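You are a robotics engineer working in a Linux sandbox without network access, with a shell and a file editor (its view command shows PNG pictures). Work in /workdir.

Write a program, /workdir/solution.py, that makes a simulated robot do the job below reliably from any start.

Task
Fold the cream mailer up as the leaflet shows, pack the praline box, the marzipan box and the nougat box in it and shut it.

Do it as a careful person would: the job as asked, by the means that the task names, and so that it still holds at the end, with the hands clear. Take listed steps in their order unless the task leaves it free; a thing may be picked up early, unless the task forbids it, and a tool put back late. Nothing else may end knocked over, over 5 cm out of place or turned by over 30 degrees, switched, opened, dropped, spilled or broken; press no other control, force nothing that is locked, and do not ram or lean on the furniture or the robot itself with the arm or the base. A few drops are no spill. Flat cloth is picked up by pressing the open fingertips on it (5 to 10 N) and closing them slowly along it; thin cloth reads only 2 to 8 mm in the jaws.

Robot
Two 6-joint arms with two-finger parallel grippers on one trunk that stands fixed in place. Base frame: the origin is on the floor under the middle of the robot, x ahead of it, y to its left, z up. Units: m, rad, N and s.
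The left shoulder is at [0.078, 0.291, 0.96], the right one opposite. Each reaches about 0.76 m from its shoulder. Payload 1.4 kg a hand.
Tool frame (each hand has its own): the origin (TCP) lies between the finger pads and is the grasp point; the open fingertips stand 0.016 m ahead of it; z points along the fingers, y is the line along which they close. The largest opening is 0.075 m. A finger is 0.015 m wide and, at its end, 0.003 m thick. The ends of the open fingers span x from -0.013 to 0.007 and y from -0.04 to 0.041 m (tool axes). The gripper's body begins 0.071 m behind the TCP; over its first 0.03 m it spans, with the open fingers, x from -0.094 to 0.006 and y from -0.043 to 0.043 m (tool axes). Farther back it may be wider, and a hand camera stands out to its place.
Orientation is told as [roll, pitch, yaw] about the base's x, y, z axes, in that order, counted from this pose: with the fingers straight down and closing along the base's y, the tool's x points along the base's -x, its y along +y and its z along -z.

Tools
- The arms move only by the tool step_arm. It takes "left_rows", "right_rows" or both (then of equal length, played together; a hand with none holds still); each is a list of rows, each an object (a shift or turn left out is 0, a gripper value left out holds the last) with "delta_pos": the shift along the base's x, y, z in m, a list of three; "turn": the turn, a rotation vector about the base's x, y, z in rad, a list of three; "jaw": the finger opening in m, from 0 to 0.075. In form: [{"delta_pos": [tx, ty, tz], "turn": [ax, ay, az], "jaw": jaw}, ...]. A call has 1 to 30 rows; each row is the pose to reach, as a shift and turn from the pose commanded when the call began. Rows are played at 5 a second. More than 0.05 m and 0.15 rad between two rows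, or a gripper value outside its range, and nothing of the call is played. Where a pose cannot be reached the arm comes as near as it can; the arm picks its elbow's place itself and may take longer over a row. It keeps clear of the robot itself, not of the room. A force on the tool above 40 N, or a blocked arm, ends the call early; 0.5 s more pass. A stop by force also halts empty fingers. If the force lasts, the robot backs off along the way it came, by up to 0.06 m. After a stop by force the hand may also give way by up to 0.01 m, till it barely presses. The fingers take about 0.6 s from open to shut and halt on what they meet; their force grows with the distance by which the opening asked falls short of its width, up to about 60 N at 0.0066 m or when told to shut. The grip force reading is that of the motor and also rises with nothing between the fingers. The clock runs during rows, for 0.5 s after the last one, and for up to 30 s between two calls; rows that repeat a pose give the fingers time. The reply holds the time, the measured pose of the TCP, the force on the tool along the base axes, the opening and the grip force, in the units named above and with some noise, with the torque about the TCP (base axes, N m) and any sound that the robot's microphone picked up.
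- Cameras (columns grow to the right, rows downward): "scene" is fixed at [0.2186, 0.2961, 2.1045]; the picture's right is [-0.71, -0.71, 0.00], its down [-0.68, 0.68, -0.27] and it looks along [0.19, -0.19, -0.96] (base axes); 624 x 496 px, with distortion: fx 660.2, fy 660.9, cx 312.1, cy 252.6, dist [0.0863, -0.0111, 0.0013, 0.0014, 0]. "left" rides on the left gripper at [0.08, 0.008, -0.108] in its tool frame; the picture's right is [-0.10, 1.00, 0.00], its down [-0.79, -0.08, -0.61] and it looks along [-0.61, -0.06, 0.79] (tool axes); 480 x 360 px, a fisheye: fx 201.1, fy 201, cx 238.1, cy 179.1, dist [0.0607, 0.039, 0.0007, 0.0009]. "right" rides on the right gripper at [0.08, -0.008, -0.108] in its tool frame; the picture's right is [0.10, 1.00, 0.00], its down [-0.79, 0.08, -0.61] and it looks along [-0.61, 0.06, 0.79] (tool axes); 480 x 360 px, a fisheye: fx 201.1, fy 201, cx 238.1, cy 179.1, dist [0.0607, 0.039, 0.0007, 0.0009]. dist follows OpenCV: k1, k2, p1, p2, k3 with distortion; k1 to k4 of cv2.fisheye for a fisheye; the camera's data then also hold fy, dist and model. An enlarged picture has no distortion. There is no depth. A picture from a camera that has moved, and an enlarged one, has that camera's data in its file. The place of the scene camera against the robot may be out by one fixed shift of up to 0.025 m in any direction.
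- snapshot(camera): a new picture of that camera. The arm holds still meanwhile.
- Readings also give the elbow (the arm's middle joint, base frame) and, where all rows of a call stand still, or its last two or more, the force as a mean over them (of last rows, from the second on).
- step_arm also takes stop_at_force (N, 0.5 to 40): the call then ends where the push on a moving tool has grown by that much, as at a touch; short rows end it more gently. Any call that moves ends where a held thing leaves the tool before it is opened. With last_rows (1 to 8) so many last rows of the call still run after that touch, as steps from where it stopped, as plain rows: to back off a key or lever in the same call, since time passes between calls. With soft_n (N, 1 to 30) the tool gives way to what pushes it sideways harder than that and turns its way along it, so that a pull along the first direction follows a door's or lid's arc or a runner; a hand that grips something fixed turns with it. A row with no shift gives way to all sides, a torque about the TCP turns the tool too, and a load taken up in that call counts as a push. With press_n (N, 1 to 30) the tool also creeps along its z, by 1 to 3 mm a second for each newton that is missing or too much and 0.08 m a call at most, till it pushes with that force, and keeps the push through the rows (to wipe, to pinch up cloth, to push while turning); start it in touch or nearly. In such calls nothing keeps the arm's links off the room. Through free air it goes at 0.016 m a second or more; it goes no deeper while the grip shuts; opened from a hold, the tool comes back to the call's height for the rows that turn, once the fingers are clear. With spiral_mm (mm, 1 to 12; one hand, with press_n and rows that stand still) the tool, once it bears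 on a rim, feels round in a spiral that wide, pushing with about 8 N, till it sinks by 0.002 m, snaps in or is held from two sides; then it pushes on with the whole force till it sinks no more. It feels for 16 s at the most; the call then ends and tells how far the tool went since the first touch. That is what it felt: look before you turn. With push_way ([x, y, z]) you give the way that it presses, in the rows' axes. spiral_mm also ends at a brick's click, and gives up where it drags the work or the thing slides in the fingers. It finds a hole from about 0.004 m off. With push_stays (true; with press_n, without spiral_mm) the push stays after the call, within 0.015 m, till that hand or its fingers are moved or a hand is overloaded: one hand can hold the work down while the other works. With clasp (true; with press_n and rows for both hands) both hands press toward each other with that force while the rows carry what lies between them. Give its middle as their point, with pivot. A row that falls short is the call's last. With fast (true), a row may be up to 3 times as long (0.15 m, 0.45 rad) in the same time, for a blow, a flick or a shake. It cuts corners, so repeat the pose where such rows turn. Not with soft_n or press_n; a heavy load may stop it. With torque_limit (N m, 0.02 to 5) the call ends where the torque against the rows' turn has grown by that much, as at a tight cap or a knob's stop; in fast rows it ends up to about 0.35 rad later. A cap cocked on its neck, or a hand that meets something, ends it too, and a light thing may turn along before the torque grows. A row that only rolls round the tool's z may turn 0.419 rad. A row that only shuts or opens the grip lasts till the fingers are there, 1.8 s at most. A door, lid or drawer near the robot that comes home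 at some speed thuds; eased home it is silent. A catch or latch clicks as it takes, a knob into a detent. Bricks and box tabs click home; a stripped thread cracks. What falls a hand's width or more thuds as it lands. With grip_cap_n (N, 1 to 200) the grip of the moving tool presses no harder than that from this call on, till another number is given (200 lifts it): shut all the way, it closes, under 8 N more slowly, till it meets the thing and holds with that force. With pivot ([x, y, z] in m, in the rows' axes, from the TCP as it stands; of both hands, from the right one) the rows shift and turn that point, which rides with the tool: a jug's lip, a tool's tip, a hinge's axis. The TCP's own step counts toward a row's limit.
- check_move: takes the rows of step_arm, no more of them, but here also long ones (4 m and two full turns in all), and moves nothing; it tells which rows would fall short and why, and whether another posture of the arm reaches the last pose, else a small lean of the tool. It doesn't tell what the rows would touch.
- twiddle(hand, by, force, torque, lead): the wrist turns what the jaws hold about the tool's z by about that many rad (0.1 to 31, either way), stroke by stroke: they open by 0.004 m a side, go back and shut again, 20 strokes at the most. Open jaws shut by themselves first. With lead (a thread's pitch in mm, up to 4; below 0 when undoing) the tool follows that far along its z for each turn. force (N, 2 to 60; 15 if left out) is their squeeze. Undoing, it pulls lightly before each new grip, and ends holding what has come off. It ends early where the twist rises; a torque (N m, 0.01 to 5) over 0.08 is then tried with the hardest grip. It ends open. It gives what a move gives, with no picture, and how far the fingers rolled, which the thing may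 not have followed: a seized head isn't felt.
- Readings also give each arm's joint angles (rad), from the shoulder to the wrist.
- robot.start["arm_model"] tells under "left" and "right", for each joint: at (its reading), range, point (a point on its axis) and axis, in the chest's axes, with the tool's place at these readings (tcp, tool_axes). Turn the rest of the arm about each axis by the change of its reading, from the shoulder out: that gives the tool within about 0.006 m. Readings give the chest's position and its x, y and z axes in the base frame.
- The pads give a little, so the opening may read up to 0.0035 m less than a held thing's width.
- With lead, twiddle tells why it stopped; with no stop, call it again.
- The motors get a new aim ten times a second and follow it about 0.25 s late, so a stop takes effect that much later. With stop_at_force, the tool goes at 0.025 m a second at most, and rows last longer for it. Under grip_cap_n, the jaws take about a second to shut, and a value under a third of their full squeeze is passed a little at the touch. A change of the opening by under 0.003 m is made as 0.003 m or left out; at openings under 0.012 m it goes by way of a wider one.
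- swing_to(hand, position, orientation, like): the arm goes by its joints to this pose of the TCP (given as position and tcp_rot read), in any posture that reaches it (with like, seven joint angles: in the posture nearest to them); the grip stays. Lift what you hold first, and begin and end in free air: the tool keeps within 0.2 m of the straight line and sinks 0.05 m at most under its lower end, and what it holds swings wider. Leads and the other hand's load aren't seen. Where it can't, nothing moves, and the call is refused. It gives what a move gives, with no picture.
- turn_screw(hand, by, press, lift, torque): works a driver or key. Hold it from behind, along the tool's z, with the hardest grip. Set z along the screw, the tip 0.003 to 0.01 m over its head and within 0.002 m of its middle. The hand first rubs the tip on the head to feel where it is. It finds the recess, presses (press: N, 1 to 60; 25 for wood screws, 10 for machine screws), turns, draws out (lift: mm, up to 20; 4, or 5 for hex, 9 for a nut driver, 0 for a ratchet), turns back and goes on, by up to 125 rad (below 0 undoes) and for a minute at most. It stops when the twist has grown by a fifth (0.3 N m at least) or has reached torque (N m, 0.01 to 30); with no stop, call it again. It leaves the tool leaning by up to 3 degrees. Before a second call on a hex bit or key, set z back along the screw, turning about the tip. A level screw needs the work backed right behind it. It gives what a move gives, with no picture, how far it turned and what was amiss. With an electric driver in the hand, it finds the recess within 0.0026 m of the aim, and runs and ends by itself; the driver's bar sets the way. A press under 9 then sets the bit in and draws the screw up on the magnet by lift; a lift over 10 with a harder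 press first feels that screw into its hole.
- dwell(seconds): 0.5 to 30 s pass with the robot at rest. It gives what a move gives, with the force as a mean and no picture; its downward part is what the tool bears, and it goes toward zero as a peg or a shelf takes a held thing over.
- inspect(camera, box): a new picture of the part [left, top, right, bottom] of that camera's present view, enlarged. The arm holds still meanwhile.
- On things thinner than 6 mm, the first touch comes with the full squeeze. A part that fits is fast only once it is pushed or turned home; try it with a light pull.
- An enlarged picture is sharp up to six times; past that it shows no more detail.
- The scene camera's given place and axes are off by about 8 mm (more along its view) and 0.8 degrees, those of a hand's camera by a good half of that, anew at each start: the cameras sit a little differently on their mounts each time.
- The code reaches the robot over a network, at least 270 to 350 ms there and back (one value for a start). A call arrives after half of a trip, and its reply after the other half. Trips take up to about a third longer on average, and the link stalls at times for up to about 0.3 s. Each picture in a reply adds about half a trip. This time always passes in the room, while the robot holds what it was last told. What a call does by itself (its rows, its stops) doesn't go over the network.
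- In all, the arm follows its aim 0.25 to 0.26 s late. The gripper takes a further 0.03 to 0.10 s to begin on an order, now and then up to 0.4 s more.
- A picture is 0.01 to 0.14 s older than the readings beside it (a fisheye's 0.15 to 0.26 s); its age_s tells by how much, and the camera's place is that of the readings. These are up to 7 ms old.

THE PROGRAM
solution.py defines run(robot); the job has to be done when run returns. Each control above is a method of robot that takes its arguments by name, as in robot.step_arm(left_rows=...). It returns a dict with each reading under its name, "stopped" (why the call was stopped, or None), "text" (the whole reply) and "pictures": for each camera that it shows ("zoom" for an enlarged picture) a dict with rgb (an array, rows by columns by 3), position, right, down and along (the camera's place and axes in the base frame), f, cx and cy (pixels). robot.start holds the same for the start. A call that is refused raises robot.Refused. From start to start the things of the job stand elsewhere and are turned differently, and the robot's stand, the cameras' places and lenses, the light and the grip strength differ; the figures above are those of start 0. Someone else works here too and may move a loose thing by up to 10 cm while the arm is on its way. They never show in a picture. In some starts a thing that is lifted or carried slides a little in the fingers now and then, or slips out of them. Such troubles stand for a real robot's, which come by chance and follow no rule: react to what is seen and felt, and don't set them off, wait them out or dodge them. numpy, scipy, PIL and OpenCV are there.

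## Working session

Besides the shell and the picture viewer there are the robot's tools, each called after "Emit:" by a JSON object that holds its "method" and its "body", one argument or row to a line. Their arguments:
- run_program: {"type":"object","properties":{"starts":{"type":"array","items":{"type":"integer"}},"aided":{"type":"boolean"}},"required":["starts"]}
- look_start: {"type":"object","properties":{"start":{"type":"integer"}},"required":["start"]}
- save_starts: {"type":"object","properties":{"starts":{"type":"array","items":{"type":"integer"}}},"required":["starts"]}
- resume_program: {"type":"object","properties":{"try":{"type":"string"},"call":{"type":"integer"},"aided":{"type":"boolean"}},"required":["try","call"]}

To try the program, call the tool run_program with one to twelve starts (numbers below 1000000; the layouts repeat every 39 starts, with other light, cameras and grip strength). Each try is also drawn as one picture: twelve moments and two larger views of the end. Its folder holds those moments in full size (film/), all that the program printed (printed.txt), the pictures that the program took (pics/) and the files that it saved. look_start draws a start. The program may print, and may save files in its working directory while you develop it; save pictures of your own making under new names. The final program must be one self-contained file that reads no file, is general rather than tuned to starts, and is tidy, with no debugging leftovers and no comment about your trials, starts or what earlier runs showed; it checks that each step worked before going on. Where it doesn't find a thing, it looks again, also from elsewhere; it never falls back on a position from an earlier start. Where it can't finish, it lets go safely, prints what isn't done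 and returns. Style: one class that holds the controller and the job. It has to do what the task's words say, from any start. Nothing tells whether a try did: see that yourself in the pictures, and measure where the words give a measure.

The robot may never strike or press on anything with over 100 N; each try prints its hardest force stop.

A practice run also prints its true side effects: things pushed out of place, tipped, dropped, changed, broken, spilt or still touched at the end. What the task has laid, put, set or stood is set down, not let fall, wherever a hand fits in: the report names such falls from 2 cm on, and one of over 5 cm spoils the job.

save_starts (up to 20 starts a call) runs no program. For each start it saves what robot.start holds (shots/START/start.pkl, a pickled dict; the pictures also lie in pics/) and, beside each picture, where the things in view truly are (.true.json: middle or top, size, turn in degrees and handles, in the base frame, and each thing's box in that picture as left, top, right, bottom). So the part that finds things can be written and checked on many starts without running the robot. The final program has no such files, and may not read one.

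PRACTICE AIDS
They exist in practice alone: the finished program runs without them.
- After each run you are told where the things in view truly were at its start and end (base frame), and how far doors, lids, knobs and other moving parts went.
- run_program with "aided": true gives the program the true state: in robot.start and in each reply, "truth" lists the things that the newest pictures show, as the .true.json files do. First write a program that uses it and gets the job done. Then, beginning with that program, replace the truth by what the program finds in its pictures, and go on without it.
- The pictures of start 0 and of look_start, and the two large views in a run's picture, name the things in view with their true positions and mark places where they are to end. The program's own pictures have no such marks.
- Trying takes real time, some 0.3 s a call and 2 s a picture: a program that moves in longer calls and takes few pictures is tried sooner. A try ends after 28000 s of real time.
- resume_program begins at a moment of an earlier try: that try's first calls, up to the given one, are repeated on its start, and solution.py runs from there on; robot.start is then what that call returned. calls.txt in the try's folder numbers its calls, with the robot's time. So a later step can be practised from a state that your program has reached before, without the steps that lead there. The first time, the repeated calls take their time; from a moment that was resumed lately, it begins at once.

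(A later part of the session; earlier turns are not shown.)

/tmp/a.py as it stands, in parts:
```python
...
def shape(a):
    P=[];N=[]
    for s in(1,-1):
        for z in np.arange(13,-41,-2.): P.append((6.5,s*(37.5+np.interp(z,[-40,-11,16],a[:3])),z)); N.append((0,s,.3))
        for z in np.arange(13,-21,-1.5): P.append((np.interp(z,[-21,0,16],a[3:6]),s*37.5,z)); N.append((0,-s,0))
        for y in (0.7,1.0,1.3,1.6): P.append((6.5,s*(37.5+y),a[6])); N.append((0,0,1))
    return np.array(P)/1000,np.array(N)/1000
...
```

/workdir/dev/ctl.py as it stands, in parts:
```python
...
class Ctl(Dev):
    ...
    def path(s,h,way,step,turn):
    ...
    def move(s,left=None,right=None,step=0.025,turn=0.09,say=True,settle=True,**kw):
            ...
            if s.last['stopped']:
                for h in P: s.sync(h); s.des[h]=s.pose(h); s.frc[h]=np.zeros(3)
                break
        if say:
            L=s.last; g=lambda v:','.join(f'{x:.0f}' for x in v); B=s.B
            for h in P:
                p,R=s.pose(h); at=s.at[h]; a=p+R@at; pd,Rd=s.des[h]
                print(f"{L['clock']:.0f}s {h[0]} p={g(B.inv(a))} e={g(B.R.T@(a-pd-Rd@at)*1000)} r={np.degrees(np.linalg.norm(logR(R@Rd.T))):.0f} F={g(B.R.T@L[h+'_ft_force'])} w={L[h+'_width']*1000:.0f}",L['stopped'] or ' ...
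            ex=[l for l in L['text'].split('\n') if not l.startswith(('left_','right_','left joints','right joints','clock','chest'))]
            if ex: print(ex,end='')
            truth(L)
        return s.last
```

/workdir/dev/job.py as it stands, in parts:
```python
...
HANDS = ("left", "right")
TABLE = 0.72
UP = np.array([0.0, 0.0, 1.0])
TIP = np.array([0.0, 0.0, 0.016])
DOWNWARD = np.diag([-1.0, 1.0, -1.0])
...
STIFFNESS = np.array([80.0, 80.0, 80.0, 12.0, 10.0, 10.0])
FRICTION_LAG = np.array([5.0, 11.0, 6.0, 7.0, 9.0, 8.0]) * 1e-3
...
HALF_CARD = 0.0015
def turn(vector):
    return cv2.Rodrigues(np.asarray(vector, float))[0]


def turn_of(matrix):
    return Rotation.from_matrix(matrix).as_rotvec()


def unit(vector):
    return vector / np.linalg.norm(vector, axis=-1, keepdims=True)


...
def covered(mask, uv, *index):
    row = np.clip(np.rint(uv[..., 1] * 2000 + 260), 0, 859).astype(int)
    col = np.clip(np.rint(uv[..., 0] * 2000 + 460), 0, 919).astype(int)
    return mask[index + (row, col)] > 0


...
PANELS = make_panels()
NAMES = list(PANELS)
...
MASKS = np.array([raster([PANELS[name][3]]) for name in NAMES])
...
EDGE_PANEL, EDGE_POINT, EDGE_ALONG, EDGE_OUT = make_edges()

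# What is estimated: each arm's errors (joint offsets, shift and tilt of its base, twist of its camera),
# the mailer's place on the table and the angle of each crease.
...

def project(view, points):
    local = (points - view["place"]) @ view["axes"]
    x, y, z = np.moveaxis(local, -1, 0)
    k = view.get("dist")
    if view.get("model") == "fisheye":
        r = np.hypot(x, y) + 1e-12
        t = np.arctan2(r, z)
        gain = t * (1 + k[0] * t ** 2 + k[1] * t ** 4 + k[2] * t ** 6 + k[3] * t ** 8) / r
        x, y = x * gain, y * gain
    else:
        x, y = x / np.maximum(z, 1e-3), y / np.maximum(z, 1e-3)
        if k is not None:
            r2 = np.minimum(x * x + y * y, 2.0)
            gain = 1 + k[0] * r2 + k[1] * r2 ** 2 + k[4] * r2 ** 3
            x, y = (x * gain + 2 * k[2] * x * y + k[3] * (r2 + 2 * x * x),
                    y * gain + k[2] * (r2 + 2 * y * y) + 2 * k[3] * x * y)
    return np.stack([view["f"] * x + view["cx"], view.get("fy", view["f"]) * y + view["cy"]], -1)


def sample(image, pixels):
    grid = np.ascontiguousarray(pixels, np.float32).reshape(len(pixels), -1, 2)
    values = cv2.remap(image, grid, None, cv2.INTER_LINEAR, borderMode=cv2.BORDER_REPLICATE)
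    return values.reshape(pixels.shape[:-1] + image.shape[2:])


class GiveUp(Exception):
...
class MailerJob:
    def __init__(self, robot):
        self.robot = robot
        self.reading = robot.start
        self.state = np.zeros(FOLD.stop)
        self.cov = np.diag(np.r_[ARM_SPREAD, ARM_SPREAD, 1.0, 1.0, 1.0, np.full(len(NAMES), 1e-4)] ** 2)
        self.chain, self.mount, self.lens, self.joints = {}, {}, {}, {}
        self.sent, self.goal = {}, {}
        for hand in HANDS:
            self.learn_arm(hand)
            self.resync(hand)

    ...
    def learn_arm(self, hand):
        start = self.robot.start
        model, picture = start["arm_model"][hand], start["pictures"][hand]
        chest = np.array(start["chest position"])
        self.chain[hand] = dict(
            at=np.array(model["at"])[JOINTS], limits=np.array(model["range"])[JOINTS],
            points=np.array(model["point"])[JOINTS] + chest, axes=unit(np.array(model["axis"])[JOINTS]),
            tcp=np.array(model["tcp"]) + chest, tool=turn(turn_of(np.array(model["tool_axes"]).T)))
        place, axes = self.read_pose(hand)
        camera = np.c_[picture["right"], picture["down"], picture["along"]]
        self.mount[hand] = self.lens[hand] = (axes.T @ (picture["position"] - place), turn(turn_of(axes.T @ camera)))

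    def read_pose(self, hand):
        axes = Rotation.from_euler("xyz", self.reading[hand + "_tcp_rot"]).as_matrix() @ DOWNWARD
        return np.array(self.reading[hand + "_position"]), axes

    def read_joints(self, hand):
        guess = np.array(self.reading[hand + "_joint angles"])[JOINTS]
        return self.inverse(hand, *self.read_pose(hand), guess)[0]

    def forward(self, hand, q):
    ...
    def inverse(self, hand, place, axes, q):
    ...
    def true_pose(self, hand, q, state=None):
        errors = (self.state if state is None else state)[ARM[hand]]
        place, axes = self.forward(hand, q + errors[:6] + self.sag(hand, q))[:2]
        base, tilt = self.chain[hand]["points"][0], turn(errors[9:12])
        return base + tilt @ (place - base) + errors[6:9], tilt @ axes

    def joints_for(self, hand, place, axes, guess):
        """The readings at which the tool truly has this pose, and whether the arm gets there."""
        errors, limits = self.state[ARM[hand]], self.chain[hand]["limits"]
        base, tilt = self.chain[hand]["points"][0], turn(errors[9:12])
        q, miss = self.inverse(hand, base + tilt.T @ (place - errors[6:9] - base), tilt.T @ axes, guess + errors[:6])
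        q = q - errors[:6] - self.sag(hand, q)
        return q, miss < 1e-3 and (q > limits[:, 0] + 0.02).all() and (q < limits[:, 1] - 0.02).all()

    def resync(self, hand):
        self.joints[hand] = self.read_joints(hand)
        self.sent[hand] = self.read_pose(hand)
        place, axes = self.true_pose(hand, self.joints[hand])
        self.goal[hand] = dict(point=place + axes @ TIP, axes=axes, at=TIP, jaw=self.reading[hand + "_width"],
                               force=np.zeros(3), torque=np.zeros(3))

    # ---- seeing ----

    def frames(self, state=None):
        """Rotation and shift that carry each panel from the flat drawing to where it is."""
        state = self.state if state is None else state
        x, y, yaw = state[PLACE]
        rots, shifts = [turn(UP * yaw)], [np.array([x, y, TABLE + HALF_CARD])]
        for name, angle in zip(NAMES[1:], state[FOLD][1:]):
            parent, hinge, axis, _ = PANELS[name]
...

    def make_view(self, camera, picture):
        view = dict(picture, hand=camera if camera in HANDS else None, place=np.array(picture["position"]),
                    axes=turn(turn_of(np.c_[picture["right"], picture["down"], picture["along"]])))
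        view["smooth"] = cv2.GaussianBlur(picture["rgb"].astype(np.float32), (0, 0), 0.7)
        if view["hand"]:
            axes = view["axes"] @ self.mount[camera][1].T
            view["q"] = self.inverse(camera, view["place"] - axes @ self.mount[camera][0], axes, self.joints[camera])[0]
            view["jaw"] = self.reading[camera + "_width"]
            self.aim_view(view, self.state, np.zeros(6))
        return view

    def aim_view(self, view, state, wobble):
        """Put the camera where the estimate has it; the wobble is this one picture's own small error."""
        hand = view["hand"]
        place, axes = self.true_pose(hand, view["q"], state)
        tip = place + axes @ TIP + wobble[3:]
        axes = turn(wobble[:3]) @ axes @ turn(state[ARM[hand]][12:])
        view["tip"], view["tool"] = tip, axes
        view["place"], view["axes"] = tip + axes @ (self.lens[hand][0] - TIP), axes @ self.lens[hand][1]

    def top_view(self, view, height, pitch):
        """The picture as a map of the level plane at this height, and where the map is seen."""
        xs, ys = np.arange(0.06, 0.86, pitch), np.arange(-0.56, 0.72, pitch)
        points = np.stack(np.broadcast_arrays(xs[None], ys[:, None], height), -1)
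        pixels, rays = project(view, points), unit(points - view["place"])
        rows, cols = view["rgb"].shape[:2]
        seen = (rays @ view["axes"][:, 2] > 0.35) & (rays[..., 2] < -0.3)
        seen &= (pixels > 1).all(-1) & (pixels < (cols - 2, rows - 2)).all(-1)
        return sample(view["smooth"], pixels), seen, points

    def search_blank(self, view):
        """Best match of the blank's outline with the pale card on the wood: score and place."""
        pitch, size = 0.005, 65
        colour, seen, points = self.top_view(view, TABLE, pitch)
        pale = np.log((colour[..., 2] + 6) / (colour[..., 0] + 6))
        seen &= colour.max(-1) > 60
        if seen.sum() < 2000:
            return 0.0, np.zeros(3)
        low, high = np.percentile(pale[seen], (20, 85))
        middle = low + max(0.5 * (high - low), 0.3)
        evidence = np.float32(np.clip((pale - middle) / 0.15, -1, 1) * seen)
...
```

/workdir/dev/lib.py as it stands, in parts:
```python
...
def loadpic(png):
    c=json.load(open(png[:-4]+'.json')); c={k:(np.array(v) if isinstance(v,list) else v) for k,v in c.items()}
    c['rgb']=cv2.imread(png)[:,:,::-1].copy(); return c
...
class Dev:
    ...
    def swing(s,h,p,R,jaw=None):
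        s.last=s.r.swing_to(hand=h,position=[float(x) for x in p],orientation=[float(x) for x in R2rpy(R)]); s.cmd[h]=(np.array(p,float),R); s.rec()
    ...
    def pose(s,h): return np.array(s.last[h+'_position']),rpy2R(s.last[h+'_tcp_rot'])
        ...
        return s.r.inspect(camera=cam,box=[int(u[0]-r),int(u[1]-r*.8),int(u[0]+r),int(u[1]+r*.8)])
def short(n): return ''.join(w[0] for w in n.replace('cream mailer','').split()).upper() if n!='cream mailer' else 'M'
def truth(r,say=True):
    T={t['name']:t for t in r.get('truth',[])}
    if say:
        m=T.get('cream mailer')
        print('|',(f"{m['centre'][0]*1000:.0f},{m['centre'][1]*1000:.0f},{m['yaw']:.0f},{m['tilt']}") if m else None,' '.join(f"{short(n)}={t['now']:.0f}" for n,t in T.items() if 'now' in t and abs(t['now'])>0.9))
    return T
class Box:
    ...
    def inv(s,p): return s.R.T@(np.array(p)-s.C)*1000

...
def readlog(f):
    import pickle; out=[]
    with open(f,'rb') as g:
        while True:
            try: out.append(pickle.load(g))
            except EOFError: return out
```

```bash
cd /workdir && python3 - <<'E'
s=open('dev/job.py').read()
a=s.index("# What is estimated"); b=s.index("def project")
s=s[:a]+'''# What is estimated: each arm's errors (joint offsets, shift and tilt of its base, twist of its camera,
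# and the small turn and shift that differ from pose to pose), the mailer's place and each crease's angle.
ARM = {"left": slice(0, 21), "right": slice(21, 42)}
ARM_SPREAD = np.array([0.012, 0.02, 0.02, 0.05, 0.02, 0.06] + [0.007] * 3 + [0.012] * 3 + [0.004] * 3
                      + [0.003] * 3 + [0.001] * 3)
PLACE = slice(42, 45)
FOLD = slice(45, 45 + len(NAMES))
CARRIES = np.eye(len(NAMES), dtype=bool)
for child in range(len(NAMES) - 1, 0, -1):
    CARRIES[NAMES.index(PANELS[NAMES[child]][0])] |= CARRIES[child]


'''+s[b:]
s=s.replace('''        return base + tilt @ (place - base) + errors[6:9], tilt @ axes
''','''        tip = base + tilt @ (place + axes @ TIP - base) + errors[6:9] + errors[18:]
        axes = turn(errors[15:18]) @ tilt @ axes
        return tip - axes @ TIP, axes
''')
s=s.replace('''        q, miss = self.inverse(hand, base + tilt.T @ (place - errors[6:9] - base), tilt.T @ axes, guess + errors[:6])
''','''        tip = base + tilt.T @ (place + axes @ TIP - errors[6:9] - errors[18:] - base)
        axes = tilt.T @ turn(-errors[15:18]) @ axes
        q, miss = self.inverse(hand, tip - axes @ TIP, axes, guess + errors[:6])
''')
a=s.index("    def resync"); b=s.index("    # ---- seeing")
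s=s[:a]+'''    def pose(self, hand):
        return self.true_pose(hand, self.read_joints(hand))

    def resync(self, hand):
        self.sent[hand] = self.read_pose(hand)
        self.last[hand] = dict(q=self.read_joints(hand), jaw=self.reading[hand + "_width"], at=TIP, load=np.zeros(6))
        self.jaw[hand] = self.last[hand]["jaw"]

    def plan(self, hand, aims, pace):
        """Rows of joint readings that lead through the aims: straight lines, or by the joints for a swing."""
        rows = [self.last[hand]]
        for aim in aims:
            old = rows[-1]
            place, axes = self.true_pose(hand, old["q"])
            at, load, jaw = aim.get("at", TIP), aim.get("load", np.zeros(6)), aim.get("jaw", old["jaw"])
            start = place + axes @ at
            end, twist = aim.get("point", start), turn_of(aim.get("axes", axes) @ axes.T)
            step = aim.get("pace", pace) / 1000
            count = max(np.linalg.norm(end - start) / step, np.linalg.norm(twist) / min(0.11, 0.03 + 4 * step),
                        np.linalg.norm((load - old["load"])[:3]) / 3, aim.get("rows", 1))
            if aim.get("swing"):
                goal = self.reach(hand, end - aim["axes"] @ at, aim["axes"], self.chain[hand]["rest"])
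                count = max(count, np.abs(goal - old["q"]) @ (14, 14, 10, 5, 5, 3) / 1.5, np.abs(goal - old["q"]).max() * 10)
            count = int(np.ceil(count - 1e-6))
            for part in np.arange(1, count + 1) / count:
                if aim.get("swing"):
                    q = old["q"] + part * (goal - old["q"])
                else:
                    rot = turn(twist * part) @ axes
                    q = self.reach(hand, start + (end - start) * part - rot @ at, rot, rows[-1]["q"])
                rows.append(dict(q=q, at=at, load=old["load"] + (load - old["load"]) * part,
                                 jaw=old["jaw"] + (jaw - old["jaw"]) * part if aim.get("ease") else jaw))
        return rows

    def reach(self, hand, place, axes, guess):
        q, possible = self.joints_for(hand, place, axes, guess)
        if not possible:
            raise GiveUp(f"the {hand} hand cannot reach {np.round(place, 3)} {np.round(q, 2)}")
        return q

    def command(self, hand, row, before):
        """The pose to ask for so that the soft joints come to the row's readings and push with its load."""
        place, axes, points, hinges = self.forward(hand, row["q"])
        torque = np.cross(hinges, place + axes @ row["at"] - points) @ row["load"][:3] + hinges @ row["load"][3:]
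        q = row["q"] + torque / STIFFNESS + FRICTION_LAG * np.clip((row["q"] - before["q"]) / 0.0015, -1, 1)
        limits = self.chain[hand]["limits"]
        return self.forward(hand, np.clip(q, limits[:, 0] + 0.01, limits[:, 1] - 0.01))[:2]

    def move(self, ways, pace=30, **options):
        """Play each hand's aims; pace is the longest step of a row in mm. False if the arms were stopped."""
        plans = {hand: self.plan(hand, aims, pace) for hand, aims in ways.items()}
        length = max(map(len, plans.values())) + 1
        for rows in plans.values():
            rows += rows[-1:] * (length - len(rows))
        for first in range(1, length, 30):
            calls = {}
            for hand, rows in plans.items():
                (origin, basis), calls[hand + "_rows"] = self.sent[hand], []
                for before, row in zip(rows[first - 1:], rows[first:first + 30]):
                    place, axes = self.sent[hand] = self.command(hand, row, before)
                    order = dict(delta_pos=(place - origin).tolist(), turn=turn_of(axes @ basis.T).tolist())
                    if abs(row["jaw"] - self.jaw[hand]) >= 0.003:
                        order["jaw"] = self.jaw[hand] = float(row["jaw"])
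                    calls[hand + "_rows"].append(order)
                    self.last[hand] = row
            self.reading = self.robot.step_arm(**calls, **options)
            if self.reading["stopped"]:
                for hand in plans:
                    self.resync(hand)
                return False
        return True

    # ---- the mailer's own frame: mm, u to its right, v toward its lid, heights above the table ----

    def basis(self):
        return turn(UP * self.state[PLACE][2])

    def world(self, point):
        return np.r_[self.state[PLACE][:2], TABLE] + self.basis() @ point / 1000

    def local(self, point):
        return (point - np.r_[self.state[PLACE][:2], TABLE]) @ self.basis() * 1000

    @staticmethod
    def attitude(heading=0.0, lean_u=0.0, lean_v=0.0):
        """Fingers down with the camera in front, turned by the heading, then the wrist leant toward u and v."""
        down = np.array([[0.0, -1.0, 0.0], [-1.0, 0.0, 0.0], [0.0, 0.0, -1.0]])
        return turn(np.radians([-lean_v, lean_u, 0])) @ turn(UP * np.radians(heading)) @ down

    def aim(self, point, axes=None, jaw=None, force=(0, 0, 0), torque=(0, 0, 0), at=(0, 0, 16), **more):
        """A waypoint: the tool's point `at` is to be at this point and exert this force and torque."""
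        basis = self.basis()
        more.update(point=self.world(point), at=np.array(at) / 1000, load=np.r_[basis @ force, basis @ torque])
        if axes is not None:
            more["axes"] = basis @ axes
        if jaw is not None:
            more["jaw"] = jaw / 1000
        return more

'''+s[b:]
s=s.replace("self.chain, self.mount, self.lens, self.joints = {}, {}, {}, {}\n        self.sent, self.goal = {}, {}","self.chain, self.mount, self.lens = {}, {}, {}\n        self.sent, self.last, self.jaw = {}, {}, {}")
s=s.replace('''tool=turn(turn_of(np.array(model["tool_axes"]).T)))''','''tool=turn(turn_of(np.array(model["tool_axes"]).T)),
            rest=np.array([0.6 if hand == "left" else -0.6, 0.5, 1.2, 0.8, 1.57, 0.0]))''')
a=s.index("    def make_view"); b=s.index("    def top_view")
s=s[:a]+'''    def make_view(self, camera, picture):
        view = dict(picture, hand=camera if camera in HANDS else None, place=np.array(picture["position"]),
                    axes=turn(turn_of(np.c_[picture["right"], picture["down"], picture["along"]])))
        view["smooth"] = cv2.GaussianBlur(picture["rgb"].astype(np.float32), (0, 0), 0.7)
        if view["hand"]:
            axes = view["axes"] @ self.mount[camera][1].T
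            view["q"] = self.inverse(camera, view["place"] - axes @ self.mount[camera][0], axes, self.last[camera]["q"])[0]
            view["jaw"] = self.reading[camera + "_width"]
            view["place"], view["axes"] = self.camera_pose(view, self.state)
        return view

    def snap(self, camera):
        return self.make_view(camera, self.robot.snapshot(camera=camera)["pictures"][camera])

    def camera_pose(self, view, state):
        hand = view["hand"]
        place, axes = self.true_pose(hand, view["q"], state)
        twisted = axes @ turn(state[ARM[hand]][12:15])
        return place + axes @ TIP + twisted @ (self.lens[hand][0] - TIP), twisted @ self.lens[hand][1]

    def seat_camera(self, hand, views):
        """Find how the camera sits on the hand from the outline of the open fingers."""
        outline = []
        for s in (1, -1):
            outline += [(6.5, s * (37.5 + np.interp(z, (-40, -11, 16), (18.6, 6.6, 1.9))), z, 0, s, 0.3)
                        for z in range(13, -41, -2)]
            outline += [(np.interp(z, (-21, 0, 16), (-31.6, -18.1, -4.6)), s * 37.5, z, 0, -s, 0)
                        for z in np.arange(13, -21, -1.5)]
            outline += [(6.5, s * y, 14.5, 0, 0, 1) for y in (38.2, 38.5, 38.8, 39.1)]
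        points, outward = np.split(np.array(outline) / 1000, 2, axis=1)
        image = np.mean([view["smooth"].max(2) for view in views], 0)
        prior, change = 1 / np.array([0.005] * 3 + [0.003] * 3) ** 2, np.zeros(6)

        def seated(change):
            return self.mount[hand][0] + change[3:], turn(change[:3]) @ self.mount[hand][1]

        def pixels(change, points):
            return project(dict(views[0], **dict(zip(("place", "axes"), seated(change)))), points)

        for reach in (12, 10, 6, 4, 3, 2, 2):
            seen = pixels(change, points)
            normal, steps = unit(pixels(change, points + outward) - seen), np.arange(-reach - 1, reach + 1.1, 0.25)
            line = sample(image, seen[:, None] + steps[:, None] * normal[:, None])
            rise, steps = line[:, 8:] - line[:, :-8], steps[4:-4]
            best = np.argmax(rise / np.sqrt(line[:, :-8] + 20) * np.exp(-0.5 * (steps / (reach + 1)) ** 2), 1)
            found, clear, scale = seen + steps[best, None] * normal, rise.max(1) > 20, max(reach / 4, 0.4)
            for _ in range(3):
                miss, *nudged = [((pixels(change + d, points) - found) * normal).sum(1)
                                 for d in np.r_[np.zeros((1, 6)), np.eye(6) * 1e-5]]
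                jac, weight = (nudged - miss) / 1e-5, clear / (1 + (miss / scale) ** 2) ** 2 / scale ** 2 / 6
                change -= np.linalg.solve(jac * weight @ jac.T + np.diag(prior), jac @ (weight * miss) + prior * change)
        self.lens[hand] = seated(change)

    def edge_points(self, rots, shifts, eye, pick=slice(None)):
        """The cut edges on the faces that the eye sees, with their directions along and out of the card."""
        rot = rots[EDGE_PANEL[pick]]
        points, along, out = (np.einsum("nij,nj->ni", rot, a[pick]) for a in (EDGE_POINT, EDGE_ALONG, EDGE_OUT))
        points += shifts[EDGE_PANEL[pick]]
        face = rot[:, :, 2] * np.sign(np.einsum("ni,ni->n", rot[:, :, 2], eye - points))[:, None]
        return points + HALF_CARD * face, along, out, face

    @staticmethod
    def crossings(rots, shifts, eye, points):
        """For each panel and point, how far along the line from the eye to the point the panel is met."""
        origin = np.einsum("kji,kj->ki", rots, eye - shifts)[:, None]
        rays = np.einsum("kji,nj->kni", rots, points - eye)
        far = -origin[..., 2] / np.where(np.abs(rays[..., 2]) < 1e-9, 1e-9, rays[..., 2])
        inside = covered(MASKS, origin[..., :2] + far[..., None] * rays[..., :2], np.arange(len(rots))[:, None])
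        return np.where(inside & (far > 0), far, np.inf)

    def match_edges(self, view, state, reach):
        rots, shifts = self.frames(state)
        points, along, out, _ = self.edge_points(rots, shifts, view["place"])
        met = self.crossings(rots, shifts, view["place"], points)
        met[EDGE_PANEL, np.arange(len(points))] = np.inf
        seen = project(view, points)
        normal = unit((project(view, points + 0.001 * along) - seen)[:, ::-1] * (1, -1))
        side = ((project(view, points + 0.001 * out) - seen) * normal).sum(1)
        normal *= np.sign(side)[:, None]
        rows, cols = view["rgb"].shape[:2]
        pick = np.flatnonzero((met.min(0) > 0.99) & (seen > 3).all(1) & (seen < (cols - 4, rows - 4)).all(1)
                              & (np.abs(side) > 0.12))
        if len(pick) == 0:
            return pick, seen[pick], normal[pick], 0
        steps = np.arange(-reach - 2, reach + 2.1, 0.5)
        line = sample(view["smooth"], seen[pick, None] + steps[:, None] * normal[pick, None])
        blue, steps, index = line[..., 2], steps[2:-2], np.arange(len(pick))
        drop = blue[:, :-4] - blue[:, 4:]
        pale = (blue[:, :-4] + 4) / (line[:, :-4, 0] + 8) > 0.5
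        strength = drop / (blue[:, :-4] + 15) * pale
        best = np.clip(np.argmax(strength * np.exp(-0.5 * (steps / (reach + 1)) ** 2), 1), 1, len(steps) - 2)
        for _ in range(2):
            best = np.clip(best + np.argmax([drop[index, best + d] for d in (-1, 0, 1)], 0) - 1, 1, len(steps) - 2)
        a, b, c = (drop[index, best + d] for d in (-1, 0, 1))
        offset = steps[best] + 0.5 * np.clip(0.5 * (a - c) / np.minimum(a - 2 * b + c, -1e-3), -1, 1)
        good = strength[index, best] > 0.12
        return pick[good], (seen[pick] + offset[:, None] * normal[pick])[good], normal[pick][good], len(pick)

    def edge_system(self, view, state, match):
        """Distances of the model's edges from the matched ones in pixels, and their derivatives."""
        pick, found, normal, _ = match
        rots, shifts = self.frames(state)
        points = self.edge_points(rots, shifts, view["place"], pick)[0]
        seen = project(view, points)
        slope = np.stack([((project(view, points + d) - seen) * normal).sum(1) for d in np.eye(3) * 1e-5], 1) / 1e-5
        jac = np.zeros((len(pick), len(state)))
        jac[:, PLACE] = np.c_[slope[:, :2], np.cross(points - shifts[0], slope)[:, 2]]
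        for k, name in enumerate(NAMES[1:], 1):
            hinge = rots[k] @ np.r_[PANELS[name][1], 0] / 1000 + shifts[k]
            axis = rots[k] @ np.r_[PANELS[name][2], 0]
            jac[:, FOLD.start + k] = np.cross(points - hinge, slope) @ axis * CARRIES[k][EDGE_PANEL[pick]]
        jac[:, ARM[view["hand"]]] = -np.c_[np.cross(points - view["place"], slope), slope] @ view["twists"]
        return ((seen - found) * normal).sum(1), jac

    def camera_twists(self, view, state):
        place, axes = self.camera_pose(view, state)
        moved = [self.camera_pose(view, state + d) for d in np.eye(len(state))[ARM[view["hand"]]] * 1e-4]
        return np.array([np.r_[cv2.Rodrigues(r @ axes.T)[0].ravel(), p - place] for p, r in moved]).T / 1e-4

    def loosen(self, shift=0.0, yaw=0.0, **folds):
        """Allow for what may have moved since the last picture, in mm and degrees."""
        spread = np.zeros(len(self.state))
        spread[PLACE] = shift / 1000, shift / 1000, np.radians(yaw)
        self.cov += np.diag(spread ** 2)

    def track(self, views, reaches=(8, 5, 3, 2, 2)):
        """Refine the whole estimate on these pictures; gives the share of the expected edges that fit."""
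        mean, cov = self.state.copy(), self.cov.copy()
        for view in views:
            block = np.arange(len(mean))[ARM[view["hand"]]]
            mean[block[15:]] = cov[block[15:]] = cov[:, block[15:]] = 0
            cov[block, block] += (ARM_SPREAD * np.where(np.arange(21) < 15, 0.02, 1)) ** 2
        state, prior = mean.copy(), np.linalg.inv(cov)
        for reach in reaches:
            for view in views:
                view["place"], view["axes"] = self.camera_pose(view, state)
                view["twists"] = self.camera_twists(view, state)
            matches, scale = [self.match_edges(view, state, reach) for view in views], max(reach / 4, 0.6)
            for _ in range(3):
                info, pull, misses = prior.copy(), prior @ (state - mean), []
                for view, match in zip(views, matches):
                    view["place"], view["axes"] = self.camera_pose(view, state)
                    miss, jac = self.edge_system(view, state, match)
                    weight = 1 / (1 + (miss / scale) ** 2) ** 2 / (2.5 * scale) ** 2
                    info += jac.T * weight @ jac
                    pull += jac.T @ (weight * miss)
                    misses.append(miss)
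                state -= np.linalg.solve(info, pull)
        self.state, self.cov = state, np.linalg.inv(info)
        return (np.abs(np.concatenate(misses)) < 1).sum() / max(1, sum(match[3] for match in matches))

'''+s[b:]
open('dev/job.py','w').write(s)
E
cat > /tmp/e.py <<'E'
import sys; sys.path.insert(0,'/workdir/dev')
from job import *
from lib import loadpic, readlog
import pickle, time, types, glob
np.set_printoptions(precision=1,suppress=True,linewidth=170)
for s in (4,23):
    st=pickle.load(open(f'/workdir/shots/{s}/start.pkl','rb')); J=MailerJob(types.SimpleNamespace(start=st)); t=time.time()
    log=[l[0] for l in readlog(f'/workdir/runs/014_start{s}/log.pkl') if 'snap' in l[0]]
    for h in HANDS:
        V=[]
        for f,l in zip(sorted(glob.glob(f'/workdir/runs/014_start{s}/pics/*_{h}.png'))[1:],[l for l in log if l['snap']==h]):
            J.reading=l; J.resync(h); V.append(J.make_view(h,loadpic(f)))
        J.seat_camera(h,V[1:3]); print('lens',(J.lens[h][0]-J.mount[h][0])*1000)
        if h=='left': sc,J.state[PLACE]=J.search_blank(V[0]); print(sc)
        for i,v in enumerate(V[:12]):
            p0=J.local(J.true_pose(h,v['q'])[0]); q=J.track([v],(24,16,10,6,4,2.5,2) if i<3 else (8,5,3,2,2)); print(f'{q:.2f}',J.local(J.true_pose(h,v['q'])[0])-p0,end=' ')
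        print('\n',J.state[PLACE]*[1000,1000,57.3],J.state[ARM[h]]*1000,time.time()-t)
E
python3 /tmp/e.py
```

```text
lens [-2.2 -0.6  1.4]
0.19177445769309998
0.86 [14.7  7.3  2.7] 0.85 [-1.9 -2.4  0.7] 0.82 [-0.1 -2.   0.3] 0.89 [-0.8  2.   1.5] 0.88 [-0.9  0.2 -1.2] 0.85 [1.  0.4 1.1] 0.92 [ 0.1 -0.6 -1.8] 0.78 [-0.8  1.2  2.1] 0.54 [-1.  -0.  -0.5] 0.96 [ 1.3 -2.2 -0.5] 0.51 [-0.2  3.6 -0.5] 0.93 [-1.4 -0.9 -0.1] 
 [367.4  61.8 -86.7] [ -0.7  15.9   0.7  26.8   3.8   9.    0.1   0.2   2.7   1.4 -17.1   0.6  -1.7   1.4   0.3   2.6  -1.3   2.9   0.5   1.   -0.3] 1.2693431377410889
lens [ 2.4  1.4 -4. ]
0.83 [ 1.1 -3.9 -0.5] 0.87 [ 1.5 -3.9  2.6] 0.85 [3.5 0.1 0.7] 0.88 [-1.2 -0.8 -1.9] 0.87 [-1.4  1.2  0.5] 0.65 [-1.6  0.4 -0.2] 0.94 [3.4 1.2 0.5] 0.72 [-2.6 -1.9 -0.5] 0.81 [2.5 0.4 0.8] 0.97 [-1.3  1.1 -0.8] 0.69 [ 2.5 -0.4 -0.5] 0.75 [-0.2 -0.3  0.5] 
 [370.   64.7 -86.5] [  2.3   7.4   8.3 -12.7 -10.2  38.4  -1.8  -2.3   5.6 -11.6 -10.    2.1  -0.    4.   -0.8   0.2   0.4  -0.7   0.1  -1.1   0. ] 2.3565356731414795
lens [ 6.1 -2.2 -4.8]
0.26553815603256226
0.85 [13.9 14.2  4.7] 0.85 [ 3.6  4.5 -0.4] 0.83 [-0.2 -1.6  1. ] 0.90 [-0.   1.4  1.7] 0.77 [ 1.2  1.2 -0.8] 0.77 [ 0.5 -0.4  0.8] 0.94 [-2.2  0.  -0.9] 0.79 [ 0.7 -0.6  0.6] 0.92 [ 1.5 -0.6 -0.7] 0.66 [-1.7  2.4  0.9] 0.59 [-1.4 -0.  -0.2] 0.86 [ 1.9 -2.9 -0.5] 
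 [425.4 116.6 -80.7] [ -1.   18.3  -2.9   4.4  -4.2 -92.1  -0.    0.    4.7   1.5 -15.1   0.5  -0.    2.6  -0.3  -0.5   0.3  -3.2  -1.5  -0.8  -0.2] 1.2894346714019775
lens [-3.8  2.8  5.6]
0.90 [-5.6 -3.6  4.3] 0.89 [-3.2 -2.7  0.9] 0.77 [-2.4 -1.6 -0.1] 0.87 [ 3.2 -0.5  0.5] 0.91 [-0.5 -0.2  0.4] 0.84 [-0.4 -0.3  0.5] 0.73 [-1.7  1.4 -2.8] 0.94 [ 0.4 -0.5  2. ] 0.84 [2.  0.5 0.2] 0.97 [-1.7 -0.5 -1.1] 0.83 [-1.3 -0.5  0.3] 0.81 [ 3.  -0.3  0.6] 
 [433.2 121.7 -80. ] [  5.4   2.1  -0.1 -64.8  -3.   39.2  -5.5  -0.4   4.3  -5.6  -2.5   5.1   5.6   2.8   2.8  -0.1   1.3  -1.3  -0.1  -1.2   0.3] 2.3411967754364014
```

```bash
cd /workdir
cat > dev/exp.py <<'E'
import sys, pickle, time, glob
sys.path.insert(0,'/workdir/dev')
from job import *
import job
np.set_printoptions(precision=1,suppress=True,linewidth=170)
def short(n): return ''.join(w[0] for w in n.replace('cream mailer','').split()).upper() if n!='cream mailer' else 'M'
def jobname(n): return n.replace('cream mailer ','').replace('wall top','top').replace(' wall','').replace('lid wing','wing').replace(' flap','')
g=lambda v:','.join(f'{x:.0f}' for x in v)
class Proxy:
    def __init__(s,robot,J): s._r=robot; s._J=J; s.start=robot.start; s.Refused=robot.Refused
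    def __getattr__(s,name):
        def call(**kw):
            J=s._J; J.calls+=1; r=getattr(s._r,name)(**kw); J.take(r)
            with open('log.pkl','ab') as f: pickle.dump(dict(call=J.calls,name=name,reply={k:v for k,v in r.items() if k!='pictures'},state=J.state.copy(),cov=J.cov.astype(np.float32) if name=='snapshot' else None,lens=J.lens,sent=dict(J.sent),last=dict(J.last),T=dict(J.T),reading={k:v for k,v in J.reading.items() if k not in('pictures','text','truth','arm_model')},tag=J.tag),f)
            return r
        return call
class X(MailerJob):
    def __init__(s,robot,resume=None):
        s.calls=0; s.T={}; s.tag=''
        if resume:
            s.__dict__.update(pickle.load(open(resume,'rb'))); s.robot=Proxy(robot,s)
        else:
            super().__init__(Proxy(robot,s)); s.take(robot.start)
    def take(s,r):
        s.fresh={t['name'] for t in r.get('truth',[])}
        s.T.update({t['name']:t for t in r.get('truth',[])})
    def mark(s,name):
        s.tag=name; d={k:v for k,v in s.__dict__.items() if k!='robot'}; d['reading']={k:v for k,v in s.reading.items() if k!='pictures'}
        pickle.dump(d,open(f'{name}.pkl','wb')); print(f'[{name} call {s.calls}]')
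    def truth(s):
        m=s.T.get('cream mailer')
        return ((f"{m['centre'][0]*1000:.0f},{m['centre'][1]*1000:.0f},{m['yaw']:.0f}"+(f" tilt{m['tilt']}" if m['tilt'] else '')) if m else '')+' '+' '.join(f"{short(n)}={t['now']:.0f}{'' if n in s.fresh else '?'}" for n,t in s.T.items() if 'now' in t and abs(t['now'])>1.4)
    def show(s,hands=HANDS,tag=''):
        L=s.reading; o=f"{tag} {L['clock']:.0f}s"
        for h in hands:
            p,R=s.pose(h); at=s.last[h]['at']; pd,Rd=s.true_pose(h,s.last[h]['q'])
            o+=f" {h[0]}={g(s.local(p+R@at))} e={g((p+R@at-pd-Rd@at)@s.basis()*1000)} r={np.degrees(np.linalg.norm(turn_of(R@Rd.T))):.0f} F={g(np.array(L[h+'_ft_force'])@s.basis())} w={L[h+'_width']*1000:.0f}"
        ex=[l for l in L['text'].split('\n') if l and not l.startswith(('left_','right_','left joints','right joints','clock','chest'))]
        print(o,L['stopped'] or '',ex or '','|',s.truth())
    def go(s,left=None,right=None,tag='',quiet=False,**kw):
        ways={h:(w if isinstance(w,list) else [w]) for h,w in(('left',left),('right',right)) if w is not None}
        ok=s.move(ways,**kw)
        if not quiet or not ok: s.show(ways,tag)
        return ok
    def use_truth(s):
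        for n,t in s.T.items():
            if 'now' in t and n in s.fresh and jobname(n) in NAMES: s.state[FOLD.start+NAMES.index(jobname(n))]=np.radians(t['now'])
    def zoom(s,p,half):
        if not hasattr(s,'scene'): s.scene={k:v for k,v in s.snap('scene').items() if k not in('rgb','smooth')}
        c=s.scene; P=s.world(np.array(p,float)); u=project(c,P); r=half/1000/np.linalg.norm(P-c['place'])*c['f']
        s.robot.inspect(camera='scene',box=[int(max(0,u[0]-r)),int(max(0,u[1]-r*.8)),int(min(623,u[0]+r)),int(min(495,u[1]+r*.8))])
def base(p,yaw=0,pitch=0,roll=0,**kw):
    return dict(point=np.array(p,float),axes=Rotation.from_euler('zyx',[yaw,pitch,roll],degrees=True).as_matrix()@DOWNWARD,**kw)
def readlog(f):
    out=[]
    with open(f,'rb') as h:
        while True:
            try: out.append(pickle.load(h))
            except EOFError: return out
E
cat > solution.py <<'E'
import sys; sys.path.insert(0,'/workdir/dev')
from exp import *
def run(robot):
    J=X(robot); A=J.attitude
    J.go(base([0.33,0.2,0.98],0,15,swing=True),base([0.3,-0.35,0.98],swing=True),quiet=True)
    V=[J.snap('left')]; sc,J.state[PLACE]=J.search_blank(V[0]); print(sc,J.state[PLACE]*[1000,1000,57.3],J.truth())
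    x,y,_=J.state[PLACE]
    for p,yaw,pitch,roll in(((0.03,0.03,0.85),-45,0,-10),((0.02,0,0.82),0,-25,15),((0.0,-0.03,0.84),30,5,0)):
        J.go(base(np.array(p)+[x,y,0],yaw,pitch,roll,swing=True),quiet=True); V.append(J.snap('left'))
    J.seat_camera('left',V)
    for v in V: print(J.track([v],(24,16,10,6,4,2.5,2)),end=' ')
    print(J.state[PLACE]*[1000,1000,57.3])
    J.go([J.aim((0,0,60),A(),70,swing=True),J.aim((0,0,12))]); J.track([J.snap('left')])
    J.mark('cal')
    for N in (4,10):
        J.go(J.aim((0,0,3),force=(0,0,-N),pace=4),tag=f'press{N}')
        J.go(J.aim((-30,0,3),force=(-N*.5,0,-N),pace=8))
        J.go(J.aim((-60,0,3),force=(-N*.5,0,-N),pace=8))
        J.go(J.aim((-60,0,3),A(30),force=(0,0,-N),torque=(0,0,N*.03),pace=8),tag='turn')
        J.go(J.aim((-60,0,40),pace=8),quiet=True)
        v=J.snap('left'); sc,J.state[PLACE]=J.search_blank(v); J.loosen(20,5); print(sc,J.track([v],(24,16,10,6,4,2.5,2)),J.state[PLACE]*[1000,1000,57.3])
        J.go([J.aim((0,0,40),A()),J.aim((0,0,12))],quiet=True)
E
```

```text
(no output)
```

Emit:
{"method": "run_program", "body": {
  "starts": [4,23],
  "aided": true
}}

```text
start 4: the program crashed; ended at 0 s after 0 calls; force stops 0; side effects: none; picture: runs/015_start4/film.png
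truly, at the start (base frame, m): cream mailer middle [0.373, 0.062, 0.721], turned -87.0 degrees; praline box middle [0.372, -0.365, 0.739], turned 49.0 degrees; cream mailer inside top [0.377, 0.062, 0.723], turned -87.0 degrees; marzipan box middle [0.424, -0.307, 0.738], turned 49.0 degrees; nougat box middle [0.475, -0.248, 0.738], turned 49.0 degrees; cream mailer front wall middle [0.288, 0.057, 0.721], turned to 0.0 degrees (shut 90.0, open 0.0); cream mailer right front ear middle [0.295, -0.052, 0.721], turned to -0.0 degrees (shut 90.0, open 0.0); treats board middle [0.424, -0.307, 0.725], turned 49.0 degrees; cream mailer right outer wall middle [0.38, -0.058, 0.721], turned to -0.0 degrees (shut 90.0, open 0.0); cream mailer left front ear middle [0.283, 0.166, 0.721], turned to -0.0 degrees (shut 90.0, open 0.0); cream mailer right inner wall middle [0.384, -0.127, 0.721], turned to 0.0 degrees (shut 90.0, open 0.0); cream mailer right wall top middle [0.382, -0.093, 0.721], turned to 0.0 degrees (shut 90.0, open 0.0); cream mailer left outer wall middle [0.366, 0.182, 0.721], turned to -0.0 degrees (shut 90.0, open 0.0); cream mailer back wall middle [0.459, 0.067, 0.721], turned to -0.0 degrees (shut 90.0, open 0.0); cream mailer right back ear middle [0.463, -0.042, 0.721], turned to 0.0 degrees (shut 90.0, open 0.0); cream mailer left wall top middle [0.364, 0.216, 0.721], turned to 0.0 degrees (shut 90.0, open 0.0)
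truly, at the end (base frame, m): cream mailer middle [0.373, 0.062, 0.721], turned -87.0 degrees; praline box middle [0.372, -0.365, 0.739], turned 49.0 degrees; cream mailer inside top [0.377, 0.062, 0.723], turned -87.0 degrees; marzipan box middle [0.424, -0.307, 0.738], turned 49.0 degrees; nougat box middle [0.475, -0.248, 0.738], turned 49.0 degrees; cream mailer front wall middle [0.288, 0.057, 0.721], turned to 0.0 degrees (shut 90.0, open 0.0); cream mailer right front ear middle [0.295, -0.052, 0.721], turned to -0.0 degrees (shut 90.0, open 0.0); treats board middle [0.424, -0.307, 0.725], turned 49.0 degrees; cream mailer right outer wall middle [0.38, -0.058, 0.721], turned to -0.0 degrees (shut 90.0, open 0.0); cream mailer left front ear middle [0.283, 0.166, 0.721], turned to -0.0 degrees (shut 90.0, open 0.0); cream mailer right inner wall middle [0.384, -0.127, 0.721], turned to 0.0 degrees (shut 90.0, open 0.0); cream mailer right wall top middle [0.382, -0.093, 0.721], turned to 0.0 degrees (shut 90.0, open 0.0); cream mailer left outer wall middle [0.366, 0.182, 0.721], turned to -0.0 degrees (shut 90.0, open 0.0); cream mailer back wall middle [0.459, 0.067, 0.721], turned to -0.0 degrees (shut 90.0, open 0.0); cream mailer right back ear middle [0.463, -0.042, 0.721], turned to 0.0 degrees (shut 90.0, open 0.0); cream mailer left wall top middle [0.364, 0.216, 0.721], turned to 0.0 degrees (shut 90.0, open 0.0)
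truly, parts that move: cream mailer front wall turns from 90 (shut) to 0 (open) degrees: 0 at the start, 0 to 0 on the way, 0 at the end; cream mailer right front ear turns from 90 (shut) to 0 (open) degrees: -0 at the start, -0 to -0 on the way, -0 at the end; cream mailer right outer wall turns from 90 (shut) to 0 (open) degrees: -0 at the start, -0 to -0 on the way, -0 at the end; cream mailer left front ear turns from 90 (shut) to 0 (open) degrees: -0 at the start, -0 to -0 on the way, -0 at the end; cream mailer right inner wall turns from 90 (shut) to 0 (open) degrees: 0 at the start, 0 to 0 on the way, 0 at the end; cream mailer right wall top turns from 90 (shut) to 0 (open) degrees: 0 at the start, 0 to 0 on the way, 0 at the end; cream mailer left outer wall turns from 90 (shut) to 0 (open) degrees: -0 at the start, -0 to -0 on the way, -0 at the end; cream mailer back wall turns from 90 (shut) to 0 (open) degrees: -0 at the start, -0 to -0 on the way, -0 at the end
Traceback (most recent call last):
  File "solution.py", line 5, in run
    J.go(base([0.33,0.2,0.98],0,15,swing=True),base([0.3,-0.35,0.98],swing=True),quiet=True)
    ~~~~^^^^^^^^^^^^^^^^^^^^^^^^^^^^^^^^^^^^^^^^^^^^^^^^^^^^^^^^^^^^^^^^^^^^^^^^^^^^^^^^^^^^
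  File "/workdir/dev/exp.py", line 42, in go
    ok=s.move(ways,**kw)
  File "/workdir/dev/job.py", line 276, in move
    plans = {hand: self.plan(hand, aims, pace) for hand, aims in ways.items()}
                   ~~~~~~~~~^^^^^^^^^^^^^^^^^^
  File "/workdir/dev/job.py", line 247, in plan
    goal = self.reach(hand, end - aim["axes"] @ at, aim["axes"], self.chain[hand]["rest"])
  File "/workdir/dev/job.py", line 263, in reach
    raise GiveUp(f"the {hand} hand cannot reach {np.round(place, 3)} {np.round(q, 2)}")
job.GiveUp: the left hand cannot reach [0.3 0.2 1. ] [0.3 0.5 1.2 1.6 1.5 0.3]

start 23: the program crashed; ended at 0 s after 0 calls; force stops 0; side effects: none; picture: runs/015_start23/film.png
truly, at the start (base frame, m): cream mailer middle [0.426, 0.114, 0.721], turned -80.0 degrees; praline box middle [0.375, -0.204, 0.739], turned -20.0 degrees; cream mailer inside top [0.43, 0.114, 0.723], turned -80.0 degrees; marzipan box middle [0.448, -0.231, 0.738], turned -20.0 degrees; nougat box middle [0.521, -0.258, 0.738], turned -20.0 degrees; cream mailer front wall middle [0.342, 0.099, 0.721], turned to 0.0 degrees (shut 90.0, open 0.0); cream mailer left front ear middle [0.325, 0.207, 0.721], turned to -0.0 degrees (shut 90.0, open 0.0); treats board middle [0.448, -0.231, 0.725], turned -20.0 degrees; cream mailer right front ear middle [0.361, -0.008, 0.721], turned to -0.0 degrees (shut 90.0, open 0.0); cream mailer left outer wall middle [0.406, 0.232, 0.721], turned to -0.0 degrees (shut 90.0, open 0.0); cream mailer right inner wall middle [0.458, -0.073, 0.721], turned to 0.0 degrees (shut 90.0, open 0.0); cream mailer right outer wall middle [0.446, -0.005, 0.721], turned to -0.0 degrees (shut 90.0, open 0.0); cream mailer left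 wall top middle [0.401, 0.266, 0.721], turned to 0.0 degrees (shut 90.0, open 0.0); cream mailer right wall top middle [0.452, -0.039, 0.721], turned to 0.0 degrees (shut 90.0, open 0.0); cream mailer back wall middle [0.511, 0.128, 0.721], turned to -0.0 degrees (shut 90.0, open 0.0); cream mailer left inner wall middle [0.395, 0.3, 0.721], turned to 0.0 degrees (shut 90.0, open 0.0)
truly, at the end (base frame, m): cream mailer middle [0.426, 0.114, 0.721], turned -80.0 degrees; praline box middle [0.375, -0.204, 0.739], turned -20.0 degrees; cream mailer inside top [0.43, 0.114, 0.723], turned -80.0 degrees; marzipan box middle [0.448, -0.231, 0.738], turned -20.0 degrees; nougat box middle [0.521, -0.258, 0.738], turned -20.0 degrees; cream mailer front wall middle [0.342, 0.099, 0.721], turned to 0.0 degrees (shut 90.0, open 0.0); cream mailer left front ear middle [0.325, 0.207, 0.721], turned to -0.0 degrees (shut 90.0, open 0.0); treats board middle [0.448, -0.231, 0.725], turned -20.0 degrees; cream mailer right front ear middle [0.361, -0.008, 0.721], turned to -0.0 degrees (shut 90.0, open 0.0); cream mailer left outer wall middle [0.406, 0.232, 0.721], turned to -0.0 degrees (shut 90.0, open 0.0); cream mailer right inner wall middle [0.458, -0.073, 0.721], turned to 0.0 degrees (shut 90.0, open 0.0); cream mailer right outer wall middle [0.446, -0.005, 0.721], turned to -0.0 degrees (shut 90.0, open 0.0); cream mailer left wall top middle [0.401, 0.266, 0.721], turned to 0.0 degrees (shut 90.0, open 0.0); cream mailer right wall top middle [0.452, -0.039, 0.721], turned to 0.0 degrees (shut 90.0, open 0.0); cream mailer back wall middle [0.511, 0.128, 0.721], turned to -0.0 degrees (shut 90.0, open 0.0); cream mailer left inner wall middle [0.395, 0.3, 0.721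], turned to 0.0 degrees (shut 90.0, open 0.0)
truly, parts that move: cream mailer front wall turns from 90 (shut) to 0 (open) degrees: 0 at the start, 0 to 0 on the way, 0 at the end; cream mailer left front ear turns from 90 (shut) to 0 (open) degrees: -0 at the start, -0 to -0 on the way, -0 at the end; cream mailer right front ear turns from 90 (shut) to 0 (open) degrees: -0 at the start, -0 to -0 on the way, -0 at the end; cream mailer left outer wall turns from 90 (shut) to 0 (open) degrees: -0 at the start, -0 to -0 on the way, -0 at the end; cream mailer right inner wall turns from 90 (shut) to 0 (open) degrees: 0 at the start, 0 to 0 on the way, 0 at the end; cream mailer right outer wall turns from 90 (shut) to 0 (open) degrees: -0 at the start, -0 to -0 on the way, -0 at the end; cream mailer left wall top turns from 90 (shut) to 0 (open) degrees: 0 at the start, 0 to 0 on the way, 0 at the end; cream mailer right wall top turns from 90 (shut) to 0 (open) degrees: 0 at the start, 0 to 0 on the way, 0 at the end
Traceback (most recent call last):
  File "solution.py", line 5, in run
    J.go(base([0.33,0.2,0.98],0,15,swing=True),base([0.3,-0.35,0.98],swing=True),quiet=True)
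    ~~~~^^^^^^^^^^^^^^^^^^^^^^^^^^^^^^^^^^^^^^^^^^^^^^^^^^^^^^^^^^^^^^^^^^^^^^^^^^^^^^^^^^^^
  File "/workdir/dev/exp.py", line 42, in go
    ok=s.move(ways,**kw)
  File "/workdir/dev/job.py", line 276, in move
    plans = {hand: self.plan(hand, aims, pace) for hand, aims in ways.items()}
                   ~~~~~~~~~^^^^^^^^^^^^^^^^^^
  File "/workdir/dev/job.py", line 247, in plan
    goal = self.reach(hand, end - aim["axes"] @ at, aim["axes"], self.chain[hand]["rest"])
  File "/workdir/dev/job.py", line 263, in reach
    raise GiveUp(f"the {hand} hand cannot reach {np.round(place, 3)} {np.round(q, 2)}")
job.GiveUp: the left hand cannot reach [0.3 0.2 1. ] [0.3 0.5 1.2 1.6 1.5 0.3]
```

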